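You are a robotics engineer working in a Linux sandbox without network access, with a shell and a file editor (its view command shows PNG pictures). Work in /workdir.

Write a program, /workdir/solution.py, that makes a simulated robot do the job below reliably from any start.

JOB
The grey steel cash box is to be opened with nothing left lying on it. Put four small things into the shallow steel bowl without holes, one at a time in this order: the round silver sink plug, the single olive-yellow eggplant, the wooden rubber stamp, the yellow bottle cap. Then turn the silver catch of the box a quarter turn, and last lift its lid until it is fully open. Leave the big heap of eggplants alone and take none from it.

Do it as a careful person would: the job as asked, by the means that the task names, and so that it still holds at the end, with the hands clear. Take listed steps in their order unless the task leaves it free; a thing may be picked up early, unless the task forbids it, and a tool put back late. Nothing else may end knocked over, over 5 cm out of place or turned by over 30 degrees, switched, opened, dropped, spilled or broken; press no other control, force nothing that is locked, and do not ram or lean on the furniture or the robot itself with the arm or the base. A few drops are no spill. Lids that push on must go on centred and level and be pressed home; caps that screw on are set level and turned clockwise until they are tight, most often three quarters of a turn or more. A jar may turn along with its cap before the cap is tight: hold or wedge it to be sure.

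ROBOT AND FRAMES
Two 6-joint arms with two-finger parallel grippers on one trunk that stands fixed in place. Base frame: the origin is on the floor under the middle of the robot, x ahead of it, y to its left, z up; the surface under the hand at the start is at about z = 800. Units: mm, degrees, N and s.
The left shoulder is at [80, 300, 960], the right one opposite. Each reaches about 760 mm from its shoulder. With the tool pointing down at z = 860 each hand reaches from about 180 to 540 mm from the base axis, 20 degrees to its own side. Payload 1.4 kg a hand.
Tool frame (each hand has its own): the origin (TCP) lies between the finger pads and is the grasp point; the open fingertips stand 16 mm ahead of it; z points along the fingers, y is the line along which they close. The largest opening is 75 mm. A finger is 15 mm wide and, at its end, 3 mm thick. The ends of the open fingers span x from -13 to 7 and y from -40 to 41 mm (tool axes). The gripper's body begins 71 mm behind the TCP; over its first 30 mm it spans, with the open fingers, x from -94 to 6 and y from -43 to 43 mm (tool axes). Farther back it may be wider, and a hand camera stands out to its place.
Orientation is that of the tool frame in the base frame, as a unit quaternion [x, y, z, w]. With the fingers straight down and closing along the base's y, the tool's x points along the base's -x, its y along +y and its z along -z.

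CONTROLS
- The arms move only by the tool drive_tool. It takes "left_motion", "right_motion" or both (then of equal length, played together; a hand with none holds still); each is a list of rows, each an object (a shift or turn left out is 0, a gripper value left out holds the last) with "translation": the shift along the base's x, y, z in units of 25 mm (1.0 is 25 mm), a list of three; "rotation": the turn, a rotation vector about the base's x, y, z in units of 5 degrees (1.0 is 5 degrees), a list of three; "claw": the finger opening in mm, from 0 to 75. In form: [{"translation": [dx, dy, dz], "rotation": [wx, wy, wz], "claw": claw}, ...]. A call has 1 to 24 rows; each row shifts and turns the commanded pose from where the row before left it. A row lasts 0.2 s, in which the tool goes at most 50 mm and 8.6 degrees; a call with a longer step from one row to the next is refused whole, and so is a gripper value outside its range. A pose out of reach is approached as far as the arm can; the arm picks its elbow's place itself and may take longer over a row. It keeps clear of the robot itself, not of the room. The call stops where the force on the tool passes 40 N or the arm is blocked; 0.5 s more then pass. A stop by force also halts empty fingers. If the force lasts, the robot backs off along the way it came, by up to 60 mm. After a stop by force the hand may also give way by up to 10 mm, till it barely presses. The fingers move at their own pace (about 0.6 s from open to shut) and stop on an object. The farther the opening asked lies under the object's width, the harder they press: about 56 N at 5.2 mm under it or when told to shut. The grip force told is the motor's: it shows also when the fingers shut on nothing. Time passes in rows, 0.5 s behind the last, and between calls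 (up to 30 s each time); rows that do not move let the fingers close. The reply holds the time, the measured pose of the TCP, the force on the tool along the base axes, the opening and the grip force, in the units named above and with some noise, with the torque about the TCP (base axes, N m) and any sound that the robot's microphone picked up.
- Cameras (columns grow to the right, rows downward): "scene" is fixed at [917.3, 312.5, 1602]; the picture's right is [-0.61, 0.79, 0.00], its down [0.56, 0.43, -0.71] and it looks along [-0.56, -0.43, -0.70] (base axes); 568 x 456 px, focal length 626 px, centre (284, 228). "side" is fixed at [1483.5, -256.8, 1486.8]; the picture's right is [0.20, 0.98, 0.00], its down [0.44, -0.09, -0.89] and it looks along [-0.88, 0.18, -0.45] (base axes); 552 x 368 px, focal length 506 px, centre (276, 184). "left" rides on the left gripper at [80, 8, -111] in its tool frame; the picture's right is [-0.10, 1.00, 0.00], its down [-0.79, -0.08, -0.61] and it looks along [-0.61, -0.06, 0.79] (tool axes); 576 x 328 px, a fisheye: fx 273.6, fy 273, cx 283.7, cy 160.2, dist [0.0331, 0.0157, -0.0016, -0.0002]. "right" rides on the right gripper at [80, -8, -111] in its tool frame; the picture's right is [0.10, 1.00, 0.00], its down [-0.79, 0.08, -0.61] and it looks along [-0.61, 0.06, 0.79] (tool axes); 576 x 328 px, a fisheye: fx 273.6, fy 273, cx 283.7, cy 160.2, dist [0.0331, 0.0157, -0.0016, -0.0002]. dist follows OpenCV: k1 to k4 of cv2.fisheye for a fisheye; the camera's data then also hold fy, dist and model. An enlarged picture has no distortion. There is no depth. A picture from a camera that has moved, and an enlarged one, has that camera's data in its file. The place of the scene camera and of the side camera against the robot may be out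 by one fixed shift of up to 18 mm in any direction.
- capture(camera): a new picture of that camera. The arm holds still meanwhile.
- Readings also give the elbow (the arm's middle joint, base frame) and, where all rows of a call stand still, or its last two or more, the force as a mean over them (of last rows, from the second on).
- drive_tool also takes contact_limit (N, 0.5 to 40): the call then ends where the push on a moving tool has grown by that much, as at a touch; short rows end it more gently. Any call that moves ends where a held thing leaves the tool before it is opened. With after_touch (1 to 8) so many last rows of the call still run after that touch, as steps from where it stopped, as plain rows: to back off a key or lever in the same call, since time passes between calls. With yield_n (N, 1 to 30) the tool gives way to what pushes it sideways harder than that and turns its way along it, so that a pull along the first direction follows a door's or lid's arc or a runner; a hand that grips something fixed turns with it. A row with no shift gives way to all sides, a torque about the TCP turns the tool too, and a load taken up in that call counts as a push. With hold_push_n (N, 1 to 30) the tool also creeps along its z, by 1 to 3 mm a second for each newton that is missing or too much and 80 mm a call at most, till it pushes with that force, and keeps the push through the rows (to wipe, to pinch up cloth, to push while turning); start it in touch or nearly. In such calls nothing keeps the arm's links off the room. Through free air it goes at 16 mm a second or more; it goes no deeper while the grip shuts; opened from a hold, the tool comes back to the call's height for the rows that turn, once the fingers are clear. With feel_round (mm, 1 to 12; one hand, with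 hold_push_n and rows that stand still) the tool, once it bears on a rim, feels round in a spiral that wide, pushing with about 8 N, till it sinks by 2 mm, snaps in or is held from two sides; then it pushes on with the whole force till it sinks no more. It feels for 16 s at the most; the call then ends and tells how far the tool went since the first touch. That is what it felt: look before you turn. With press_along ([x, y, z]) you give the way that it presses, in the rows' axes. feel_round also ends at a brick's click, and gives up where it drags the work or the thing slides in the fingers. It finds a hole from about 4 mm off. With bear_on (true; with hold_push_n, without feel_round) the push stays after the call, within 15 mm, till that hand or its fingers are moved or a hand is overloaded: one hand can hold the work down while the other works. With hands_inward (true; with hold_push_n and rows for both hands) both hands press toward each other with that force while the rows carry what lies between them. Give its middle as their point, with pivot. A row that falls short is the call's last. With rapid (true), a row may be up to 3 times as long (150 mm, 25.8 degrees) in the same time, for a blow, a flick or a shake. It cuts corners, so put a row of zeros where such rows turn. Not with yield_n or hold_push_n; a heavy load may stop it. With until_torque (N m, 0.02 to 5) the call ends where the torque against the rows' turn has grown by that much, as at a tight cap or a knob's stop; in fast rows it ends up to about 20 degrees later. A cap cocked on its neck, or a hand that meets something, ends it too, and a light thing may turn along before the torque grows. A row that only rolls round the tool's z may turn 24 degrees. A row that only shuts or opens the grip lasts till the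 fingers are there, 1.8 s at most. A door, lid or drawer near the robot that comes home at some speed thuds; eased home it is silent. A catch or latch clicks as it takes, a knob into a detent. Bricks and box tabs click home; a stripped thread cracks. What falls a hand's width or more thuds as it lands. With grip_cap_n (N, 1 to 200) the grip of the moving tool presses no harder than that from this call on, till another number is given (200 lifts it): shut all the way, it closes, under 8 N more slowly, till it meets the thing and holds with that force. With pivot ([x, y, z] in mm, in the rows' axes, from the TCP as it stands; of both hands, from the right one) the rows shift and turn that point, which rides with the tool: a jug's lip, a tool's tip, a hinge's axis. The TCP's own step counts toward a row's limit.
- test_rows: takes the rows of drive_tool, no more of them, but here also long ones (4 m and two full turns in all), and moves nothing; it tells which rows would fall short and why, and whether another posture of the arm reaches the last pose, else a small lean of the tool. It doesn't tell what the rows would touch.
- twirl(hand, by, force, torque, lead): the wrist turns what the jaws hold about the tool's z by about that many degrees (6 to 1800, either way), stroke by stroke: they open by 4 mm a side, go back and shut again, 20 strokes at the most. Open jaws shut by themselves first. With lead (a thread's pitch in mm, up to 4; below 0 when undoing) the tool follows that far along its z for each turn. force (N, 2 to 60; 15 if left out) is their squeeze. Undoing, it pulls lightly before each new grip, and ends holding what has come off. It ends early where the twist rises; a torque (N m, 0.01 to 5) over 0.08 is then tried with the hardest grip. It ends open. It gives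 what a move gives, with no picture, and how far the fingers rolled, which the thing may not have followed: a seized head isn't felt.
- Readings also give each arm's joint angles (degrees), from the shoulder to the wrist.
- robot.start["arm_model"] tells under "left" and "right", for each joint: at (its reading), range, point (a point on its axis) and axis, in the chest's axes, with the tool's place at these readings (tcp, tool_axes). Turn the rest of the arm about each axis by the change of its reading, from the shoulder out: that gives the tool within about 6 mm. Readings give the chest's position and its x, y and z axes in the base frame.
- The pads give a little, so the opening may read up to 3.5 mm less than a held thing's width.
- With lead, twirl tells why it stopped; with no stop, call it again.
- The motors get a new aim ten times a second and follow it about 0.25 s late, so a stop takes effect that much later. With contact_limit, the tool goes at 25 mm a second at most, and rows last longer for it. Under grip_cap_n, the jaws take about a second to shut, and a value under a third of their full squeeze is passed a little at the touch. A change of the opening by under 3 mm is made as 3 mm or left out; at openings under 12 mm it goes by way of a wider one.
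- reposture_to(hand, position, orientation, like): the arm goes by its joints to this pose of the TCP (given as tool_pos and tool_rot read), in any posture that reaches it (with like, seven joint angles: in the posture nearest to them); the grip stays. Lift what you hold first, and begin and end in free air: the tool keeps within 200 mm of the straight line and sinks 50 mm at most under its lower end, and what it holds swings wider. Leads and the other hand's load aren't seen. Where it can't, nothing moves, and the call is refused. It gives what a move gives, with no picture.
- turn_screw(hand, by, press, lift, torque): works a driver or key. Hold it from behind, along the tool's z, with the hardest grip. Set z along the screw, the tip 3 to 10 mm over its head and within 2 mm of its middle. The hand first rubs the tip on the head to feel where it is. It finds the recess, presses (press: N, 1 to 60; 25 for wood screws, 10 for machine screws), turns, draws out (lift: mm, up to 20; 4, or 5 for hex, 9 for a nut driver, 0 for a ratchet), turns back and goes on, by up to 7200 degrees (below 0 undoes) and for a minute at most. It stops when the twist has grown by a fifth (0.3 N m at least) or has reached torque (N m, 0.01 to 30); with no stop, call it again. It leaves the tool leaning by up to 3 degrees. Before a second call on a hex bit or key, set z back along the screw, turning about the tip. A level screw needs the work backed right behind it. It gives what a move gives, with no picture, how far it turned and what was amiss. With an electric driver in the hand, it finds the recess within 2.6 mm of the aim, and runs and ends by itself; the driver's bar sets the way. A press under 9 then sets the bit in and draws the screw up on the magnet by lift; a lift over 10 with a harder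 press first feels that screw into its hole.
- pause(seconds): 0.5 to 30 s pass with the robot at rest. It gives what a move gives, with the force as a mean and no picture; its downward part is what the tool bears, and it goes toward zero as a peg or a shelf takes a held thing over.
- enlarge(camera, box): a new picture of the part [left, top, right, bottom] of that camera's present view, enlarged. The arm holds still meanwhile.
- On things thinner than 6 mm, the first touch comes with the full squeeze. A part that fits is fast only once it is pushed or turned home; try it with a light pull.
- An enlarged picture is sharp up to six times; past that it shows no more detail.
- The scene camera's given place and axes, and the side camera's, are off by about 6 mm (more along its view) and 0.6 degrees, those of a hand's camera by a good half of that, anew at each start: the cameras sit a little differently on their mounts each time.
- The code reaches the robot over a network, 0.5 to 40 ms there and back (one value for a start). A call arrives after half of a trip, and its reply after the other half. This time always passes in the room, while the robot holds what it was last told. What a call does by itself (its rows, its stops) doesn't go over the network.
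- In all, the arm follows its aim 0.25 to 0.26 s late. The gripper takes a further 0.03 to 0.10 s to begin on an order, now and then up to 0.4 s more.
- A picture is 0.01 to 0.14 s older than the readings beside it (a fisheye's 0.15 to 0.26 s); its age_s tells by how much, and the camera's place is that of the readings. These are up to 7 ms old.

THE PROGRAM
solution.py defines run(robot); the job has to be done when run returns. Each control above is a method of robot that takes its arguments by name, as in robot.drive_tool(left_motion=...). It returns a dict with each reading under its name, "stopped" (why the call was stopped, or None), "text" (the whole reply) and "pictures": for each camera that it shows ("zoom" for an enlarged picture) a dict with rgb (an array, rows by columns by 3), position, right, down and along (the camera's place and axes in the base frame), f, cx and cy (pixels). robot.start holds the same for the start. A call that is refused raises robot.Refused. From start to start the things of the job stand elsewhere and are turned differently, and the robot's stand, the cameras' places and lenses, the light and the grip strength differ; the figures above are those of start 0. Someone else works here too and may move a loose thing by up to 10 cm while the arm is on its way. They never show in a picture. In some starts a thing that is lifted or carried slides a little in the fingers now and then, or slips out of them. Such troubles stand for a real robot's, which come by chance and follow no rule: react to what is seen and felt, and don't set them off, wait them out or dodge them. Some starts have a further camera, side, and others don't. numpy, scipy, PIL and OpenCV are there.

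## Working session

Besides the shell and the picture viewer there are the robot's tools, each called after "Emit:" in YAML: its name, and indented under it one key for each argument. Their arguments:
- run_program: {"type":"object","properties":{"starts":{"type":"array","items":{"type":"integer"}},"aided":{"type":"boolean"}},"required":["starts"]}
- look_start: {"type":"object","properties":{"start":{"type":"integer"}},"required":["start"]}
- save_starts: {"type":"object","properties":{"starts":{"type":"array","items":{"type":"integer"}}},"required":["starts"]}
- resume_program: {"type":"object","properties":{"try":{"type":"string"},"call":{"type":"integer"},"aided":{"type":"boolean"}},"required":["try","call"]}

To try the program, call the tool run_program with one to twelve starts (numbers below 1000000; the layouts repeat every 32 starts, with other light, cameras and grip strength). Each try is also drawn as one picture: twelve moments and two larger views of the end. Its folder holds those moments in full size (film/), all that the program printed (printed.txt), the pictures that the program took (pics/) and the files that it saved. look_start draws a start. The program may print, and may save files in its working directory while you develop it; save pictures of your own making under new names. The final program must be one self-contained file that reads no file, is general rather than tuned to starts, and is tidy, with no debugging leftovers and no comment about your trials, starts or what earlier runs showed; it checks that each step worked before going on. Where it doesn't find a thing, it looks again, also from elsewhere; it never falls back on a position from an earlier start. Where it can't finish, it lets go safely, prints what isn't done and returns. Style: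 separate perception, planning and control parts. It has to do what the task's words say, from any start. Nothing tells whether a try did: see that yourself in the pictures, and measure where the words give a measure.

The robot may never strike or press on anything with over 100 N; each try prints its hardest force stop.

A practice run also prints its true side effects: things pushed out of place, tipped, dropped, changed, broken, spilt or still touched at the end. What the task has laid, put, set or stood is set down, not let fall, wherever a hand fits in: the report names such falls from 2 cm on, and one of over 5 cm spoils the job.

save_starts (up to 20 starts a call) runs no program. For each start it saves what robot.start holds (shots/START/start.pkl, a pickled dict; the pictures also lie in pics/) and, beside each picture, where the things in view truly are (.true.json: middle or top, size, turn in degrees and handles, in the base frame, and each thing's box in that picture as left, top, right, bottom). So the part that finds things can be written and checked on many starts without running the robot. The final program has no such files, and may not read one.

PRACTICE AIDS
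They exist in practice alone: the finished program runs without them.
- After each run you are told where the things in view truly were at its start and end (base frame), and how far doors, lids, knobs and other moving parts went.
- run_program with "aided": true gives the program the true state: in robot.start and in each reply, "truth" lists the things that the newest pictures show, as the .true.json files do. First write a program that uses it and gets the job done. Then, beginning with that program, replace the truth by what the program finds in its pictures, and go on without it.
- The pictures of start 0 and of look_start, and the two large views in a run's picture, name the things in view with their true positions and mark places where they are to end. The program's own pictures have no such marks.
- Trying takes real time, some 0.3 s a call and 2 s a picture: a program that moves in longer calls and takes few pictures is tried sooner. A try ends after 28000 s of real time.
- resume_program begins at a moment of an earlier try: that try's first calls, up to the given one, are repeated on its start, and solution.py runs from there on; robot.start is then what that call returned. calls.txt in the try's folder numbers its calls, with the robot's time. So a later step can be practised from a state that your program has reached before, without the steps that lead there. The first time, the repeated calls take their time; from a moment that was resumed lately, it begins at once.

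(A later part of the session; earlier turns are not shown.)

```bash
cd /workdir; cut -c1-210 runs/005_start0/log.txt | sed 's/np.float64//g'
```

```text
mount [  81.    -8.5 -110.4] 0.9
look [-2.   4.   3.2  1.7 -3.2  5.2] 113 136
look [-1.2  0.5  0.8  0.2  0.   0.2] 125 144
cal [ 0.8 -0.4  0.  -3.1 -0.5 -4.5 -9.6 -8.5 -0.7 -0.9  0.2  0.3]
== plug [443.6  30.4 894.6] lean 20.0 [40.4 52.1 49.1 63.  95.9 19.3] 24.5
look [ 2.8 -1.5 -1.2 -0.1  0.1 -0. ] 76 109
at [1.3 1.6 1.6] ([-4.8, -5.5, -1.4], [0.03, -0.01, 0.02], 45.1, 0.1, None, 22.5)
grip ([-1.9, -1.4, 0.1], [0.03, 0.02, 0.02], 19.6, 15.9, None, 25.4)
   moved plug [447.   32.  866.5] [446.   34.  867.5] 0 t 25.4
lift ([-0.3, -1.0, -1.5], [-0.03, 0.01, 0.05], 19.6, 17.1, None, 26.9)
{'name': 'plug', 'centre': [445.0, 33.0, 906.0], 'size': [68.0, 68.0, 27.0], 'yaw': -89.0, 'tilt': 0, 'foot_top_z': [892.0, 920.0], 'handles': [[445.0, 33.0, 915.0]]}
goal [ 490.3 -196.9  832.6] [-12.   12.    3.2]
over ([-6.4, -2.0, 0.5], [-0.03, -0.1, -0.07], 19.6, 16.2, None, 30.4)
down [1. 1. 3.] ([0.4, 0.5, 1.5], [-0.02, 0.06, 0.01], 19.6, 16.7, None, 34.4)
{'name': 'plug', 'centre': [489.0, -194.0, 822.0], 'size': [68.0, 68.0, 27.0], 'yaw': -103.0, 'tilt': 1, 'foot_top_z': [808.0, 836.0], 'handles': [[489.0, -194.0, 831.0]]} expected [ 492.1 -195.   819.7]
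{'name': 'plug', 'centre': [489.0, -193.0, 817.0], 'size': [68.0, 68.0, 27.0], 'yaw': -103.0, 'tilt': 0, 'foot_top_z': [804.0, 831.0], 'handles': [[489.0, -193.0, 826.0]]}
== eggplant [434.7 143.3 886.4] lean 35.0 [49.1 55.9 48.2 44.4 90.4  4.7] 35.0
look [ 2.1 -1.1 -2.1 -0.3  0.2  0.1] 45 66
at [-0.8 -0.5 -0.1] ([-6.3, -7.6, -1.6], [-0.09, 0.0, -0.01], 56.7, 0.1, None, 49.4)
grip ([-3.1, -4.6, 0.0], [0.02, -0.04, 0.02], 30.4, 3.8, None, 52.3)
lift ([-2.3, -3.1, -1.7], [0.03, -0.14, 0.0], 30.4, 3.4, None, 53.9)
{'name': 'eggplant', 'centre': [438.0, 146.0, 919.0], 'size': [32.0, 31.0, 56.0], 'yaw': -121.0, 'tilt': 14, 'foot_top_z': [886.0, 951.0]}
goal [ 543.2 -187.6  821.9] [42.  18.   1.5]
over ([0.6, 0.4, 1.9], [0.01, 0.08, 0.0], 30.4, 3.5, None, 59.3)
down [-0.7 -0.5 -0.7] ([-0.4, 1.2, 2.2], [-0.02, 0.1, -0.05], 30.4, 3.5, None, 62.6)
{'name': 'eggplant', 'centre': [992.0, -215.0, 823.0], 'size': [36.0, 36.0, 50.0], 'yaw': 99.0, 'tilt': 32, 'foot_top_z': [791.0, 856.0]} expected [ 544.3 -190.5  828.8]
   moved plug [ 489.  -193.   803.5] [ 492.  -190.   803.5] 0 t 65.4
   moved bowl [ 503. -208.  800.] [ 507. -203.  800.]  t 65.4
{'name': 'eggplant', 'centre': [934.0, -181.0, 818.0], 'size': [35.0, 35.0, 64.0], 'yaw': -106.0, 'tilt': 84, 'foot_top_z': [796.0, 840.0]}
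== stamp [503.7 100.8 928.8] lean 40.0 [41.8 56.2 39.8 47.2 90.5  5.1] 40.0
look [ 0.1  0.8  0.6  0.1 -0.2  0.2] 33 45
   moved eggplant [ 934. -181.  787.] [ 546. -179.  804.] 14 t 71.4
at [-1.1 -1.8 -0.9] ([-1.9, -1.1, -2.3], [0.0, -0.03, 0.02], 57.0, 0.0, None, 79.6)
grip ([4.1, 4.4, 0.3], [-0.02, 0.04, 0.01], 30.4, 15.1, None, 82.5)
lift ([-0.7, 0.1, -0.7], [0.05, -0.02, 0.05], 30.4, 14.9, None, 84.1)
{'name': 'rubber stamp', 'centre': [505.0, 104.0, 939.0], 'size': [62.0, 32.0, 78.0], 'yaw': -120.0, 'tilt': 1, 'foot_top_z': [900.0, 979.0], 'handles': [[505.0, 104.0, 961.0]]}
goal [ 521.4 -235.8  871.1] [ 18. -30.   6.]
over ([-1.1, -0.4, 1.5], [0.0, 0.11, -0.05], 30.4, 14.6, None, 88.3)
   moved eggplant [ 546. -179.  804.] [ 934. -181.  787.] 84 t 88.3
down [ 0.3 -0.5 -2.7] ([0.5, -0.3, 1.2], [0.03, 0.07, -0.04], 30.4, 14.1, None, 92.1)
{'name': 'rubber stamp', 'centre': [525.0, -230.0, 846.0], 'size': [62.0, 32.0, 78.0], 'yaw': -149.0, 'tilt': 0, 'foot_top_z': [807.0, 885.0], 'handles': [[524.0, -230.0, 868.0]]} expected [ 525.1 -233.5  841.9
{'name': 'rubber stamp', 'centre': [525.0, -230.0, 843.0], 'size': [62.0, 32.0, 78.0], 'yaw': -149.0, 'tilt': 0, 'foot_top_z': [804.0, 882.0], 'handles': [[525.0, -230.0, 865.0]]}
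== cap [388.7  92.  885.7] lean 20.0 [49.3 52.6 49.9 60.8 90.5  4.7] 20.0
look [ 1.  -0.7  0.8  0.   0.2 -0.1] 72 94
   moved eggplant [ 934. -181.  787.] [ 546. -179.  804.] 14 t 100.8
at [2.1 0.8 0.6] ([-2.0, -2.5, 1.4], [0.13, 0.03, 0.13], 56.7, 0.1, None, 107.9)
grip ([-0.3, 0.3, 0.3], [0.08, -0.02, 0.0], 31.1, 10.8, None, 110.8)
lift ([-6.0, -7.0, -1.6], [0.02, -0.05, -0.05], 31.1, 10.6, None, 112.1)
{'name': 'lid', 'centre': [388.0, 92.0, 898.0], 'size': [32.0, 32.0, 13.0], 'yaw': -90.0, 'tilt': 2, 'foot_top_z': [891.0, 905.0]}
goal [ 461.5 -241.6  832. ] [-42.  -36.   12.9]
over ([1.1, 0.7, 1.6], [-0.05, 0.06, -0.05], 31.1, 10.5, None, 116.5)
down [ 2.2 -0.4  1.2] ([2.2, 0.7, 1.4], [0.07, 0.08, -0.08], 31.1, 10.6, None, 120.3)
{'name': 'lid', 'centre': [466.0, -236.0, 823.0], 'size': [32.0, 32.0, 13.0], 'yaw': -127.0, 'tilt': 1, 'foot_top_z': [816.0, 830.0]} expected [ 467.2 -239.4  820.6]
{'name': 'lid', 'centre': [468.0, -235.0, 812.0], 'size': [32.0, 32.0, 13.0], 'yaw': -127.0, 'tilt': 6, 'foot_top_z': [804.0, 821.0]}
catch 0.0
stroke 95.0 -1 12
look [-0.3  1.8  1.   0.5 -0.1 -0.1] 128 154
grip ([2.7, 1.6, 2.7], [0.12, 0.2, 0.03], 4.5, 28.4, None, 140.0)
5.0 0.4 -120.0 [ 1.2  0.4 -2.7] [ 0.9  1.1 -0.4] ([5.8, 4.5, 0.2], [0.18, 0.3, -0.42], 4.5, 29.3, None, 141.3)
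10.0 0.4 -115.0 [ 1.9 -0.2 -2.8] [3.7 4.1 0. ] ([7.9, 5.0, -0.1], [0.05, 0.4, -0.49], 4.5, 30.9, None, 142.6)
15.0 0.5 -111.0 [ 2.  -0.5 -2.9] [ 3.7  4.  -0.3] ([-2.7, -3.2, -2.7], [0.19, 0.32, -0.57], 4.9, 32.3, None, 143.9)
20.0 0.4 -106.0 [ 1.9 -0.3 -3. ] [4.  3.5 0.6] ([-0.9, -0.5, -0.8], [0.11, 0.29, -0.52], 4.9, 31.7, None, 145.3)
25.0 0.5 -101.0 [ 2.2 -0.6 -3.1] [4.9 4.1 1.3] ([7.0, 5.1, 1.6], [0.07, 0.29, -0.54], 4.9, 32.6, None, 146.6)
30.0 0.4 -97.0 [ 2.  -0.8 -2.5] [4.  4.3 1.9] ([1.8, 0.4, -1.9], [0.16, 0.19, -0.49], 5.2, 27.8, None, 148.4)
35.0 0.4 -94.0 [ 2.3 -0.7 -2.7] [4.5 4.8 2.6] ([5.6, 5.3, 0.7], [0.05, 0.28, -0.53], 5.9, 29.8, None, 149.8)
40.0 0.5 -90.0 [ 2.1 -0.9 -2.9] [4.4 4.4 3.8] ([0.8, 0.7, -0.6], [0.07, 0.18, -0.54], 5.9, 31.2, None, 151.1)
45.0 0.4 -84.0 [ 2.2 -1.  -2.4] [4.5 5.3 4.9] ([6.2, 4.6, 1.0], [0.08, 0.2, -0.47], 5.9, 30.8, None, 152.4)
50.0 0.4 -78.0 [ 1.9 -1.1 -2.1] [3.6 5.9 4.8] ([-0.1, -0.9, -0.7], [0.1, 0.12, -0.47], 5.6, 30.2, None, 153.8)
55.0 0.4 -74.0 [ 2.  -1.1 -2.3] [3.7 5.6 6.3] ([4.2, 3.0, 0.8], [0.02, 0.07, -0.5], 5.6, 29.1, None, 155.1)
60.0 0.4 -70.0 [ 2.  -1.3 -2. ] [4.  5.3 6.1] ([-4.5, -2.9, 0.0], [0.01, 0.03, -0.49], 5.9, 30.0, None, 156.4)
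65.0 0.4 -64.0 [ 1.9 -1.2 -2. ] [4.1 5.8 7.3] ([4.3, 4.1, -0.4], [0.08, 0.06, -0.41], 5.6, 28.0, None, 157.8)
70.0 0.4 -59.0 [ 1.9 -1.3 -1.9] [5.5 5.1 7.5] ([5.2, 5.0, 1.6], [0.02, 0.07, -0.4], 5.6, 28.5, None, 159.1)
75.0 0.4 -56.0 [ 2.  -1.3 -2.1] [5.7 4.7 7. ] ([5.4, 6.0, 1.3], [0.0, 0.08, -0.44], 5.6, 29.9, None, 160.4)
80.0 0.4 -51.0 [ 1.9 -1.3 -2.2] [6.8 4.7 7.8] ([4.1, 4.0, 1.7], [0.01, 0.09, -0.41], 5.6, 29.7, None, 161.8)
85.0 0.4 -47.0 [ 2.2 -1.5 -1.9] [6.8 5.5 8.1] ([4.6, 5.4, 2.7], [0.04, 0.06, -0.45], 5.9, 30.2, None, 163.1)
90.0 0.4 -43.0 [ 2.1 -1.6 -2. ] [6.1 5.  7.9] ([-2.4, 0.7, -0.1], [0.08, -0.04, -0.53], 5.9, 31.1, None, 164.6)
95.0 0.4 -37.0 [ 2.1 -1.7 -1.8] [6.3 6.1 8.3] ([1.4, 3.1, 0.7], [0.09, 0.05, -0.42], 5.9, 29.5, None, 166.0)
   moved box [440.   79.2 800. ] [353.2 -15.4 800. ]  t 169.8
catch 0.0
stroke 100.0 1 12
look [ 1.2  1.5  0.7 -0.3 -0.   0.6] 40 58
grip ([-2.7, -1.2, -0.2], [-0.12, 0.07, -0.07], 4.9, 29.1, None, 190.5)
5.0 0.4 -37.0 [ 0.5  0.5 -2.7] [-0.3  1.9  0.8] ([-1.1, 1.0, 1.8], [-0.16, 0.23, -0.46], 5.2, 29.8, None, 191.8)
10.0 0.4 -33.0 [ 0.8  0.6 -2.8] [-1.   3.7  2. ] ([0.3, 3.1, 0.7], [-0.24, 0.15, -0.54], 5.2, 29.5, None, 193.1)
15.0 0.4 -28.0 [ 0.8  0.8 -2.6] [-2.3  5.5  1.4] ([-11.4, -5.0, 0.7], [-0.12, 0.09, -0.52], 5.2, 30.3, None, 194.4)
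20.0 0.4 -24.0 [ 0.9  1.  -2.8] [-1.9  4.   1.9] ([-5.6, -1.4, 0.4], [-0.1, 0.11, -0.51], 5.2, 29.9, None, 195.8)
25.0 0.4 -18.0 [ 1.   0.9 -2.5] [-3.5  5.6  2.7] ([1.1, 1.6, 3.0], [-0.11, 0.1, -0.45], 5.2, 29.3, None, 197.2)
30.0 0.4 -14.0 [ 1.   0.9 -2.5] [-3.3  5.2  3.1] ([-6.5, -2.6, -2.0], [-0.05, 0.06, -0.52], 5.2, 29.3, None, 198.5)
35.0 0.4 -10.0 [ 1.1  0.8 -2.8] [-3.   5.6  3.1] ([-5.3, -1.9, 0.7], [-0.11, 0.0, -0.52], 5.2, 29.8, None, 199.9)
40.0 0.6 -10.0 [ 1.4  1.  -3.7] [-3.4  6.6  3.7] ([-0.6, 1.4, 1.9], [-0.11, 0.04, -0.62], 5.9, 34.0, None, 201.2)
45.0 0.5 -7.0 [ 1.3  1.1 -3.3] [-5.   7.1  4. ] ([-6.4, -3.1, -0.3], [0.0, 0.04, -0.58], 6.6, 31.4, None, 203.0)
50.0 20.3 -7.0 [ 0.8  0.3 -0.4] [-3.9  5.2  4.1] ([-5.0, -2.2, 0.5], [-0.03, -0.1, -0.04], 3.8, 27.7, None, 204.9)
55.0 25.8 -8.0 [ 0.9  0.6 -0.2] [-2.   3.7  4.1] ([-1.5, 0.6, 1.7], [-0.08, -0.17, -0.05], 3.8, 27.2, None, 205.6)
60.0 30.7 -8.0 [ 1.1  0.5 -0.2] [-2.7  4.   4.3] ([2.4, 1.8, 3.9], [-0.07, 0.02, -0.04], 3.8, 26.3, None, 206.9)
65.0 35.5 -8.0 [ 1.   0.4 -0.2] [-2.8  3.9  4.2] ([3.3, 4.5, 4.7], [-0.09, 0.05, -0.09], 3.8, 26.3, None, 208.3)
70.0 40.8 -8.0 [1.1 0.2 0.1] [-3.1  4.8  4.5] ([8.3, 7.6, 6.4], [0.0, 0.07, -0.05], 3.8, 26.7, None, 209.6)
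75.0 45.5 -8.0 [ 1.   0.5 -0. ] [-2.8  5.   4.4] ([6.5, 4.8, 5.8], [0.11, -0.05, -0.07], 3.8, 25.9, None, 210.9)
80.0 50.2 -8.0 [1.3 0.3 0. ] [-3.2  4.2  4.1] ([-1.4, 0.9, 2.2], [0.21, -0.12, -0.08], 3.8, 25.9, None, 212.3)
85.0 54.7 -8.0 [ 1.4  0.6 -0.4] [-3.1  4.5  4.1] ([-4.3, -2.4, 1.1], [0.2, -0.07, -0.11], 3.8, 25.7, None, 213.6)
90.0 59.6 -8.0 [ 1.3  0.8 -0.2] [-3.7  4.6  4.1] ([4.3, 4.3, 5.4], [0.15, 0.12, -0.05], 3.8, 26.1, None, 215.0)
95.0 64.8 -8.0 [1.5 0.4 0.1] [-3.8  4.7  4.8] ([7.8, 7.7, 4.7], [0.1, 0.17, -0.06], 3.8, 26.2, None, 216.3)
100.0 69.2 -8.0 [ 1.6  0.6 -0.3] [-4.3  5.6  4.4] ([4.1, 2.9, 4.1], [0.14, 0.17, -0.07], 3.8, 26.7, None, 217.7)
   moved plug [ 492.  -190.   803.5] [ 499.  -191.   803.5] 0 t 220.6
   moved eggplant [ 546. -179.  804.] [ 552. -181.  804.] 14 t 220.6
   moved stamp [ 525. -230.  804.] [ 531. -231.  804.] 0 t 220.6
   moved cap [ 468.  -235.   805.5] [ 474.  -234.   803.5] 0 t 220.6
   moved box [353.2 -15.4 800. ] [362.1 -61.2 800. ]  t 220.6
   moved bowl [ 507. -203.  800.] [ 513. -205.  800.]  t 220.6
catch 69.2
stroke 99.2 1 12
look [ 1.6  1.2 -0.4  0.3 -0.1 -0.5] 47 58
grip ([-4.2, -3.5, -0.3], [0.16, 0.15, 0.01], 4.2, 29.1, None, 231.5)
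74.2 72.5 -8.0 [ 1.   0.2 -0.7] [-0.4  0.9 -1.1] ([1.3, -1.1, 0.1], [0.14, 0.38, -0.11], 4.5, 29.7, None, 232.8)
79.2 77.3 -8.0 [ 1.1  0.5 -0.9] [-0.1  0.8 -0.7] ([6.1, 1.6, 0.4], [0.25, 0.35, -0.12], 4.5, 30.4, None, 234.2)
84.2 82.4 -8.0 [ 1.   0.7 -0.7] [-0.1  0.8 -0.5] ([6.1, 3.4, 1.5], [0.27, 0.23, -0.11], 4.5, 31.2, None, 235.5)
89.2 87.5 -8.0 [ 0.9  0.7 -0.6] [-0.   0.7 -1. ] ([6.7, 3.5, 1.1], [0.24, 0.35, -0.1], 4.5, 32.0, None, 236.8)
94.2 90.0 -8.0 [ 1.1  0.6 -2.3] [-0.4  0.8 -0.3] ([6.5, 3.2, 1.4], [0.18, 0.39, -0.38], 4.9, 32.8, None, 238.2)
99.2 90.0 -5.0 [ 2.  1. -3.] [-5.1  5.1 -0.9] ([5.9, 5.6, 2.0], [0.03, 0.38, -0.61], 5.2, 33.7, None, 239.5)
   moved plug [ 499.  -191.   803.5] [ 502.  -191.   803.5] 0 t 242.6
   moved eggplant [ 552. -181.  804.] [ 556. -182.  804.] 14 t 242.6
   moved stamp [ 531. -231.  804.] [ 533. -232.  804.] 0 t 242.6
   moved box [362.1 -61.2 800. ] [360.  -61.5 800. ]  t 242.6
   moved bowl [ 513. -205.  800.] [ 516. -205.  800.]  t 242.6
1 10 [None, None, None, None, None]
1 20 [None, None, None, None, None]
1 30 [None, None, None, None, None]
-1 10 [None, None, None, None, None]
-1 20 [None, None, None, None, None]
-1 30 [None, None, None, None, None]
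```

View /workdir/runs/005_start0/film.png

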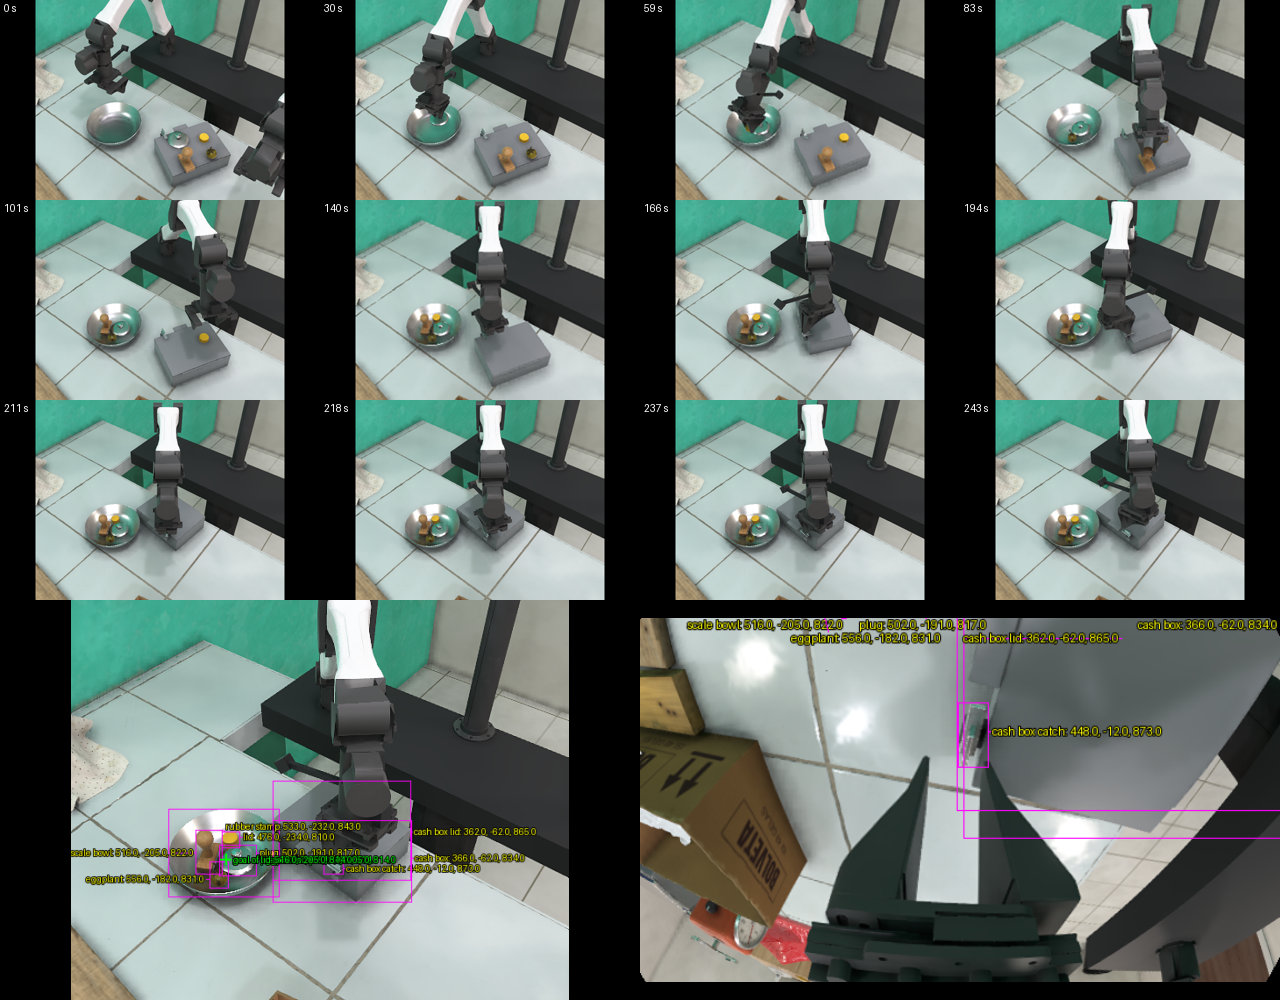

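```bash
cd /workdir; ls; ls dev dev/parts runs; wc -l dev/parts/* dev/aided.py; cat dev/parts/10_geometry.py dev/parts/20_models.py
```

```text
dev
pics
runs
shots
solution.py
start0
v
dev:
aided.py
cam0.py
edge0.py
f1.py
f2.py
f3.py
kin0.py
meas.py
mont.py
parts
t1.py
t2.py
t3.py
table.py
table2.py

dev/parts:
10_geometry.py
20_models.py
30_vision.py
40_planning.py
50_control.py

runs:
003_start0
004_start0
004_start32
005_start0
   92 dev/parts/10_geometry.py
  207 dev/parts/20_models.py
  251 dev/parts/30_vision.py
  196 dev/parts/40_planning.py
  103 dev/parts/50_control.py
  113 dev/aided.py
  962 total
import itertools
from dataclasses import dataclass, field

import cv2
import numpy as np
from scipy.spatial import ConvexHull
from scipy.spatial.transform import Rotation

# ======================================================================================
# Geometry. Lengths are in mm and angles in degrees; a pose is a 4 x 4 matrix.
# ======================================================================================

UP = np.array([0.0, 0.0, 1.0])


def unit(v):
    v = np.asarray(v, float)
    return v / np.maximum(np.linalg.norm(v, axis=-1, keepdims=True), 1e-9)


def heading(yaw):
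    return np.array([np.cos(np.radians(yaw)), np.sin(np.radians(yaw)), 0.0])


def bearing(v):
    return np.degrees(np.arctan2(v[1], v[0]))


def wrap(angle, period=360.0):
    return (angle + period / 2) % period - period / 2


def turn(rotvec):
    return Rotation.from_rotvec(rotvec, degrees=True).as_matrix()


def turn_between(start, end):
    """The rotation vector, in the base axes, that takes one pose's axes to the other's."""
    return Rotation.from_matrix(end[:3, :3] @ start[:3, :3].T).as_rotvec(degrees=True)


def pose(position=(0, 0, 0), axes=np.eye(3)):
    result = np.eye(4)
    result[:3, :3], result[:3, 3] = axes, position
    return result


def standing(position, yaw=0.0):
    return pose(position, turn(yaw * UP))


def inverse(frame):
    return pose(-frame[:3, 3] @ frame[:3, :3], frame[:3, :3].T)


def carry(frame, points):
    return np.asarray(points, float) @ frame[:3, :3].T + frame[:3, 3]


def shifted(frame, shift):
    return pose(frame[:3, 3] + shift, frame[:3, :3])


def turned_about(frame, point, rotvec):
    axes = turn(rotvec)
    return pose(point - axes @ point, axes) @ frame


def blend(start, end, share):
    return pose(start[:3, 3] + share * (end[:3, 3] - start[:3, 3]),
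                turn(share * turn_between(start, end)) @ start[:3, :3])


def tool_axes(yaw, lean, roll=0.0):
    """Fingers down, then leaned toward the heading `yaw`, then rolled about themselves."""
    return Rotation.from_euler("ZYZ", [yaw, 180 - lean, roll], degrees=True).as_matrix()


def spaced(start, end, step):
    """Points about `step` apart on a line, its two ends left out."""
    start, end = np.asarray(start, float), np.asarray(end, float)
    count = max(1, int(round(np.linalg.norm(end - start) / step)))
    return start + (np.arange(count)[:, None] + 0.5) / count * (end - start)


def ring(radius, height, count):
    angles = np.arange(count) * 2 * np.pi / count
    return np.stack([radius * np.cos(angles), radius * np.sin(angles), np.full(count, float(height))], 1)


def cuboid(low, high):
    return np.array(list(itertools.product(*zip(low, high))), float)


# ======================================================================================
# Models of the things, each in a frame at the middle of its foot.
# ======================================================================================

TABLE_Z = 800.0

# The cash box: x points from the hinge to the front, where the tab and the catch are.
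BOX_HALF = np.array([75.0, 100.0])
BOX_HEIGHT = 67.0
LID_THICKNESS = 4.0
TAB_END, TAB_HALF = 93.0, 25.0
HINGE = np.array([-77.0, 0.0, 63.0])
LID_OPEN = 100.0
CATCH_PIVOT = np.array([84.0, 63.0, 69.0])
WING_LOW, WING_HIGH = np.array([-15.0, -1.8, 3.0]), np.array([7.0, 1.8, 16.0])
TONGUE_LOW, TONGUE_HIGH = np.array([-29.0, -5.0, 0.0]), np.array([7.0, 5.0, 3.0])
CATCH_OPEN = 90.0

# The bowl: the height of its inner side over the distance from its middle.
BOWL_PROFILE = np.array([[0, 3], [50, 3], [60, 6], [70, 12], [80, 21], [90, 33], [96.5, 43]], float)
BOWL_RADIUS, BOWL_HEIGHT = BOWL_PROFILE[-1]


def revolved(*profile):
    return np.vstack([ring(radius, height, 20) for radius, height in profile])


def ball(radius, height):
    angles = np.radians(np.arange(-75, 76, 25))
    return revolved(*zip(radius * np.cos(angles), height + radius * np.sin(angles)))


@dataclass
class Shape:
    """A small thing: convex parts for its outline, and where and how hard it is held."""
    parts: list
    hold_height: float
    hold_width: float
    hold_depth: float
    force: float

    def __post_init__(self):
        self.points = np.vstack(self.parts)
        self.hulls = [ConvexHull(part).equations for part in self.parts]
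        self.hulls = [np.unique(planes.round(2), axis=0) for planes in self.hulls]

    def distance(self, points):
        return np.min([(points @ planes[:, :3].T + planes[:, 3]).max(1) for planes in self.hulls], 0)


SHAPES = {
    "plug": Shape([revolved((34, 0), (34, 3), (27, 6.5), (7, 10)), revolved((5.5, 10), (5.5, 18)),
                   revolved((8, 17), (9.5, 19), (9.5, 24), (6, 27))], 22.0, 19.0, 7.0, 20.0),
    "eggplant": Shape([ball(16, 17), revolved((2, 33), (2, 56))], 17.0, 31.0, 4.0, 6.0),
    "stamp": Shape([cuboid((-31, -16, 0), (31, 16, 20)), revolved((9, 20), (7, 34)),
                    revolved((7, 34), (14, 55)), ball(15.5, 62.5)], 62.0, 31.0, 1.0, 18.0),
    "cap": Shape([revolved((16, 0), (16, 12), (15, 13))], 7.5, 32.0, 11.0, 7.0),
}
ORDER = list(SHAPES)


@dataclass
class Scene:
    """What is known of the room, in the base frame."""
    box: np.ndarray = None
    bowl: np.ndarray = None
    things: dict = field(default_factory=dict)
    catch_angle: float = 0.0
    lid_angle: float = 0.0

    def lid(self, angle=None):
        """The box's frame, swung with the lid about the hinge."""
        angle = self.lid_angle if angle is None else angle
        return self.box @ turned_about(np.eye(4), HINGE, [0, -angle, 0])

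    def catch(self, angle=None):
        return self.box @ standing(CATCH_PIVOT, self.catch_angle if angle is None else angle)

    def from_bowl(self, points):
        return np.linalg.norm(np.asarray(points)[..., :2] - self.bowl[:2], axis=-1)

    def bowl_floor(self, points):
        return TABLE_Z + np.interp(self.from_bowl(points), *BOWL_PROFILE.T)


# The hand, in the tool frame. A finger's y is counted outward from its pad.
FINGER_PARTS = [
    np.array([(7, 0, 15.5), (7, 3, 15.5), (-13, 0, 14), (-13, 3, 14),
              (7, 0, -12), (7, 7.3, -12), (-30, 0, -12), (-30, 3, -12)], float),
    np.array([(7, 0, -12), (7, 7.3, -12), (-30, 0, -12), (-30, 3, -12),
              (7, 0, -71), (7, 26, -55), (7, 26, -71), (-68, 0, -71), (-68, 12, -71)], float),
]
CAMERA_PLACE = np.array([80.0, -8.0, -111.0])
WIDEST = 75.0


def finger_parts(opening):
    return [(part + [0, opening / 2, 0]) * [1, side, 1] for side in (-1, 1) for part in FINGER_PARTS]


def hand_points(opening):
    """Points all over the fingers, the gripper's body and its camera."""
    points = []
    for part in finger_parts(opening):
        points += [part] + [spaced(a, b, 14) for a, b in itertools.combinations(part, 2)]
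    points.append(np.array(list(itertools.product(np.linspace(-94, 6, 6), np.linspace(-43, 43, 5), (-71, -101)))))
    points += [ring(32, z, 8) + [-44, 0, 0] for z in (-125, -150, -175)]
    points += [CAMERA_PLACE + cuboid((-14, -14, -18), (20, 14, 8)), spaced(CAMERA_PLACE, (-15, 0, -150), 20)]
    return np.unique((np.vstack(points) / 1.5).round() * 1.5, axis=0)


# ======================================================================================
# Kinematics: the arm as it reads, and the correction to where its hand truly is.
# ======================================================================================

class Chain:
    """Forward and inverse kinematics of one arm."""

    def __init__(self, model, chest):
        self.joints = [i for i, (low, high) in enumerate(model["range"]) if high > low]
        self.home = np.array(model["at"])[self.joints]
        self.range = np.array(model["range"])[self.joints]
        self.points = np.array(model["point"])[self.joints] + chest
        self.axes = unit(np.array(model["axis"])[self.joints])
        axes = Rotation.from_matrix(np.array(model["tool_axes"]).T).as_matrix()
        self.tool = pose(np.array(model["tcp"]) + chest, axes)

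    def links(self, q):
        """The tool's pose, and a point on each joint's axis and its direction."""
        frame, points, axes = np.eye(4), [], []
        for point, axis, swing in zip(self.points, self.axes, turn(self.axes * (q - self.home)[:, None])):
            points.append(carry(frame, point))
            axes.append(frame[:3, :3] @ axis)
            frame = frame @ pose(point - swing @ point, swing)
        return frame @ self.tool, np.array(points), np.array(axes)

    def forward(self, q):
        return self.links(q)[0]

    def jacobian(self, q):
        """The tool's pose, and its shift (mm) and turn (degrees) for one degree of each joint."""
        tool, points, axes = self.links(q)
        return tool, np.vstack([np.radians(np.cross(axes, tool[:3, 3] - points)).T, axes.T])

    def solve(self, goal, seed):
        """Joint angles for a pose, whatever the joints' ranges; None if it is out of reach."""
        q, weight = np.array(seed, float), np.array([1, 1, 1, 3, 3, 3.0])
        for _ in range(25):
            tool, jacobian = self.jacobian(q)
            error = np.r_[goal[:3, 3] - tool[:3, 3], turn_between(tool, goal)] * weight
            if np.abs(error).max() < 0.05:
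                return q
            jacobian = jacobian * weight[:, None]
            step = np.linalg.solve(jacobian.T @ jacobian + 0.01 * np.eye(6), jacobian.T @ error)
            q += step * min(1.0, 25 / np.abs(step).max())
        return None

    def margin(self, q):
        return min((q - self.range[:, 0]).min(), (self.range[:, 1] - q).min())


class Calibration:
    """Where the hand truly is for given joint readings.

    A Kalman filter learns an offset for each joint, a shift of the arm's foot and one of
    the tool from every sight of the box; what the last sight leaves over is kept as well.
    """

    PRIOR = np.array([1.5, 1.0, 1.0, 3.5, 3.5, 4.0, 18, 18, 5, 2, 2, 2])
    PLAY = np.array([0.8, 0.8, 0.8, 0.3, 0.3, 0.3])

    def __init__(self, chain):
        self.chain = chain
        self.state = np.zeros(12)
        self.covariance = np.diag(self.PRIOR ** 2)
        self.rest = np.zeros(6)

    def hand(self, q):
        tool = shifted(self.chain.forward(q + self.state[:6]) @ pose(self.state[9:]), self.state[6:9])
        return shifted(turned_about(tool, tool[:3, 3], self.rest[3:]), self.rest[:3])

    def solve(self, goal, seed):
        goal = shifted(turned_about(goal, goal[:3, 3], -self.rest[3:]), -self.rest[:3] - self.state[6:9])
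        q = self.chain.solve(goal @ pose(-self.state[9:]), seed + self.state[:6])
        return None if q is None else q - self.state[:6]

    def slopes(self, q):
        tool, jacobian = self.chain.jacobian(q + self.state[:6])
        return np.hstack([jacobian, np.eye(6)[:, :3], np.vstack([tool[:3, :3], np.zeros((3, 3))])])

    def doubt(self, q):
        """The covariance of the hand's pose (shift, then turn about the TCP)."""
        slopes = self.slopes(q)
        return slopes @ self.covariance @ slopes.T + np.diag(self.PLAY ** 2)

    def learn(self, q, seen, information):
        """Takes in a sight of the hand's pose, given with the inverse of its covariance."""
        self.rest = np.zeros(6)
        hand, slopes = self.hand(q), self.slopes(q)
        error = np.r_[seen[:3, 3] - hand[:3, 3], turn_between(hand, seen)]
        weight = np.linalg.solve(np.eye(6) + information @ self.doubt(q), information)
        gain = self.covariance @ slopes.T @ weight
        self.state += gain @ error
        self.covariance -= gain @ slopes @ self.covariance
        self.rest = self.PLAY ** 2 * (weight @ error)
```

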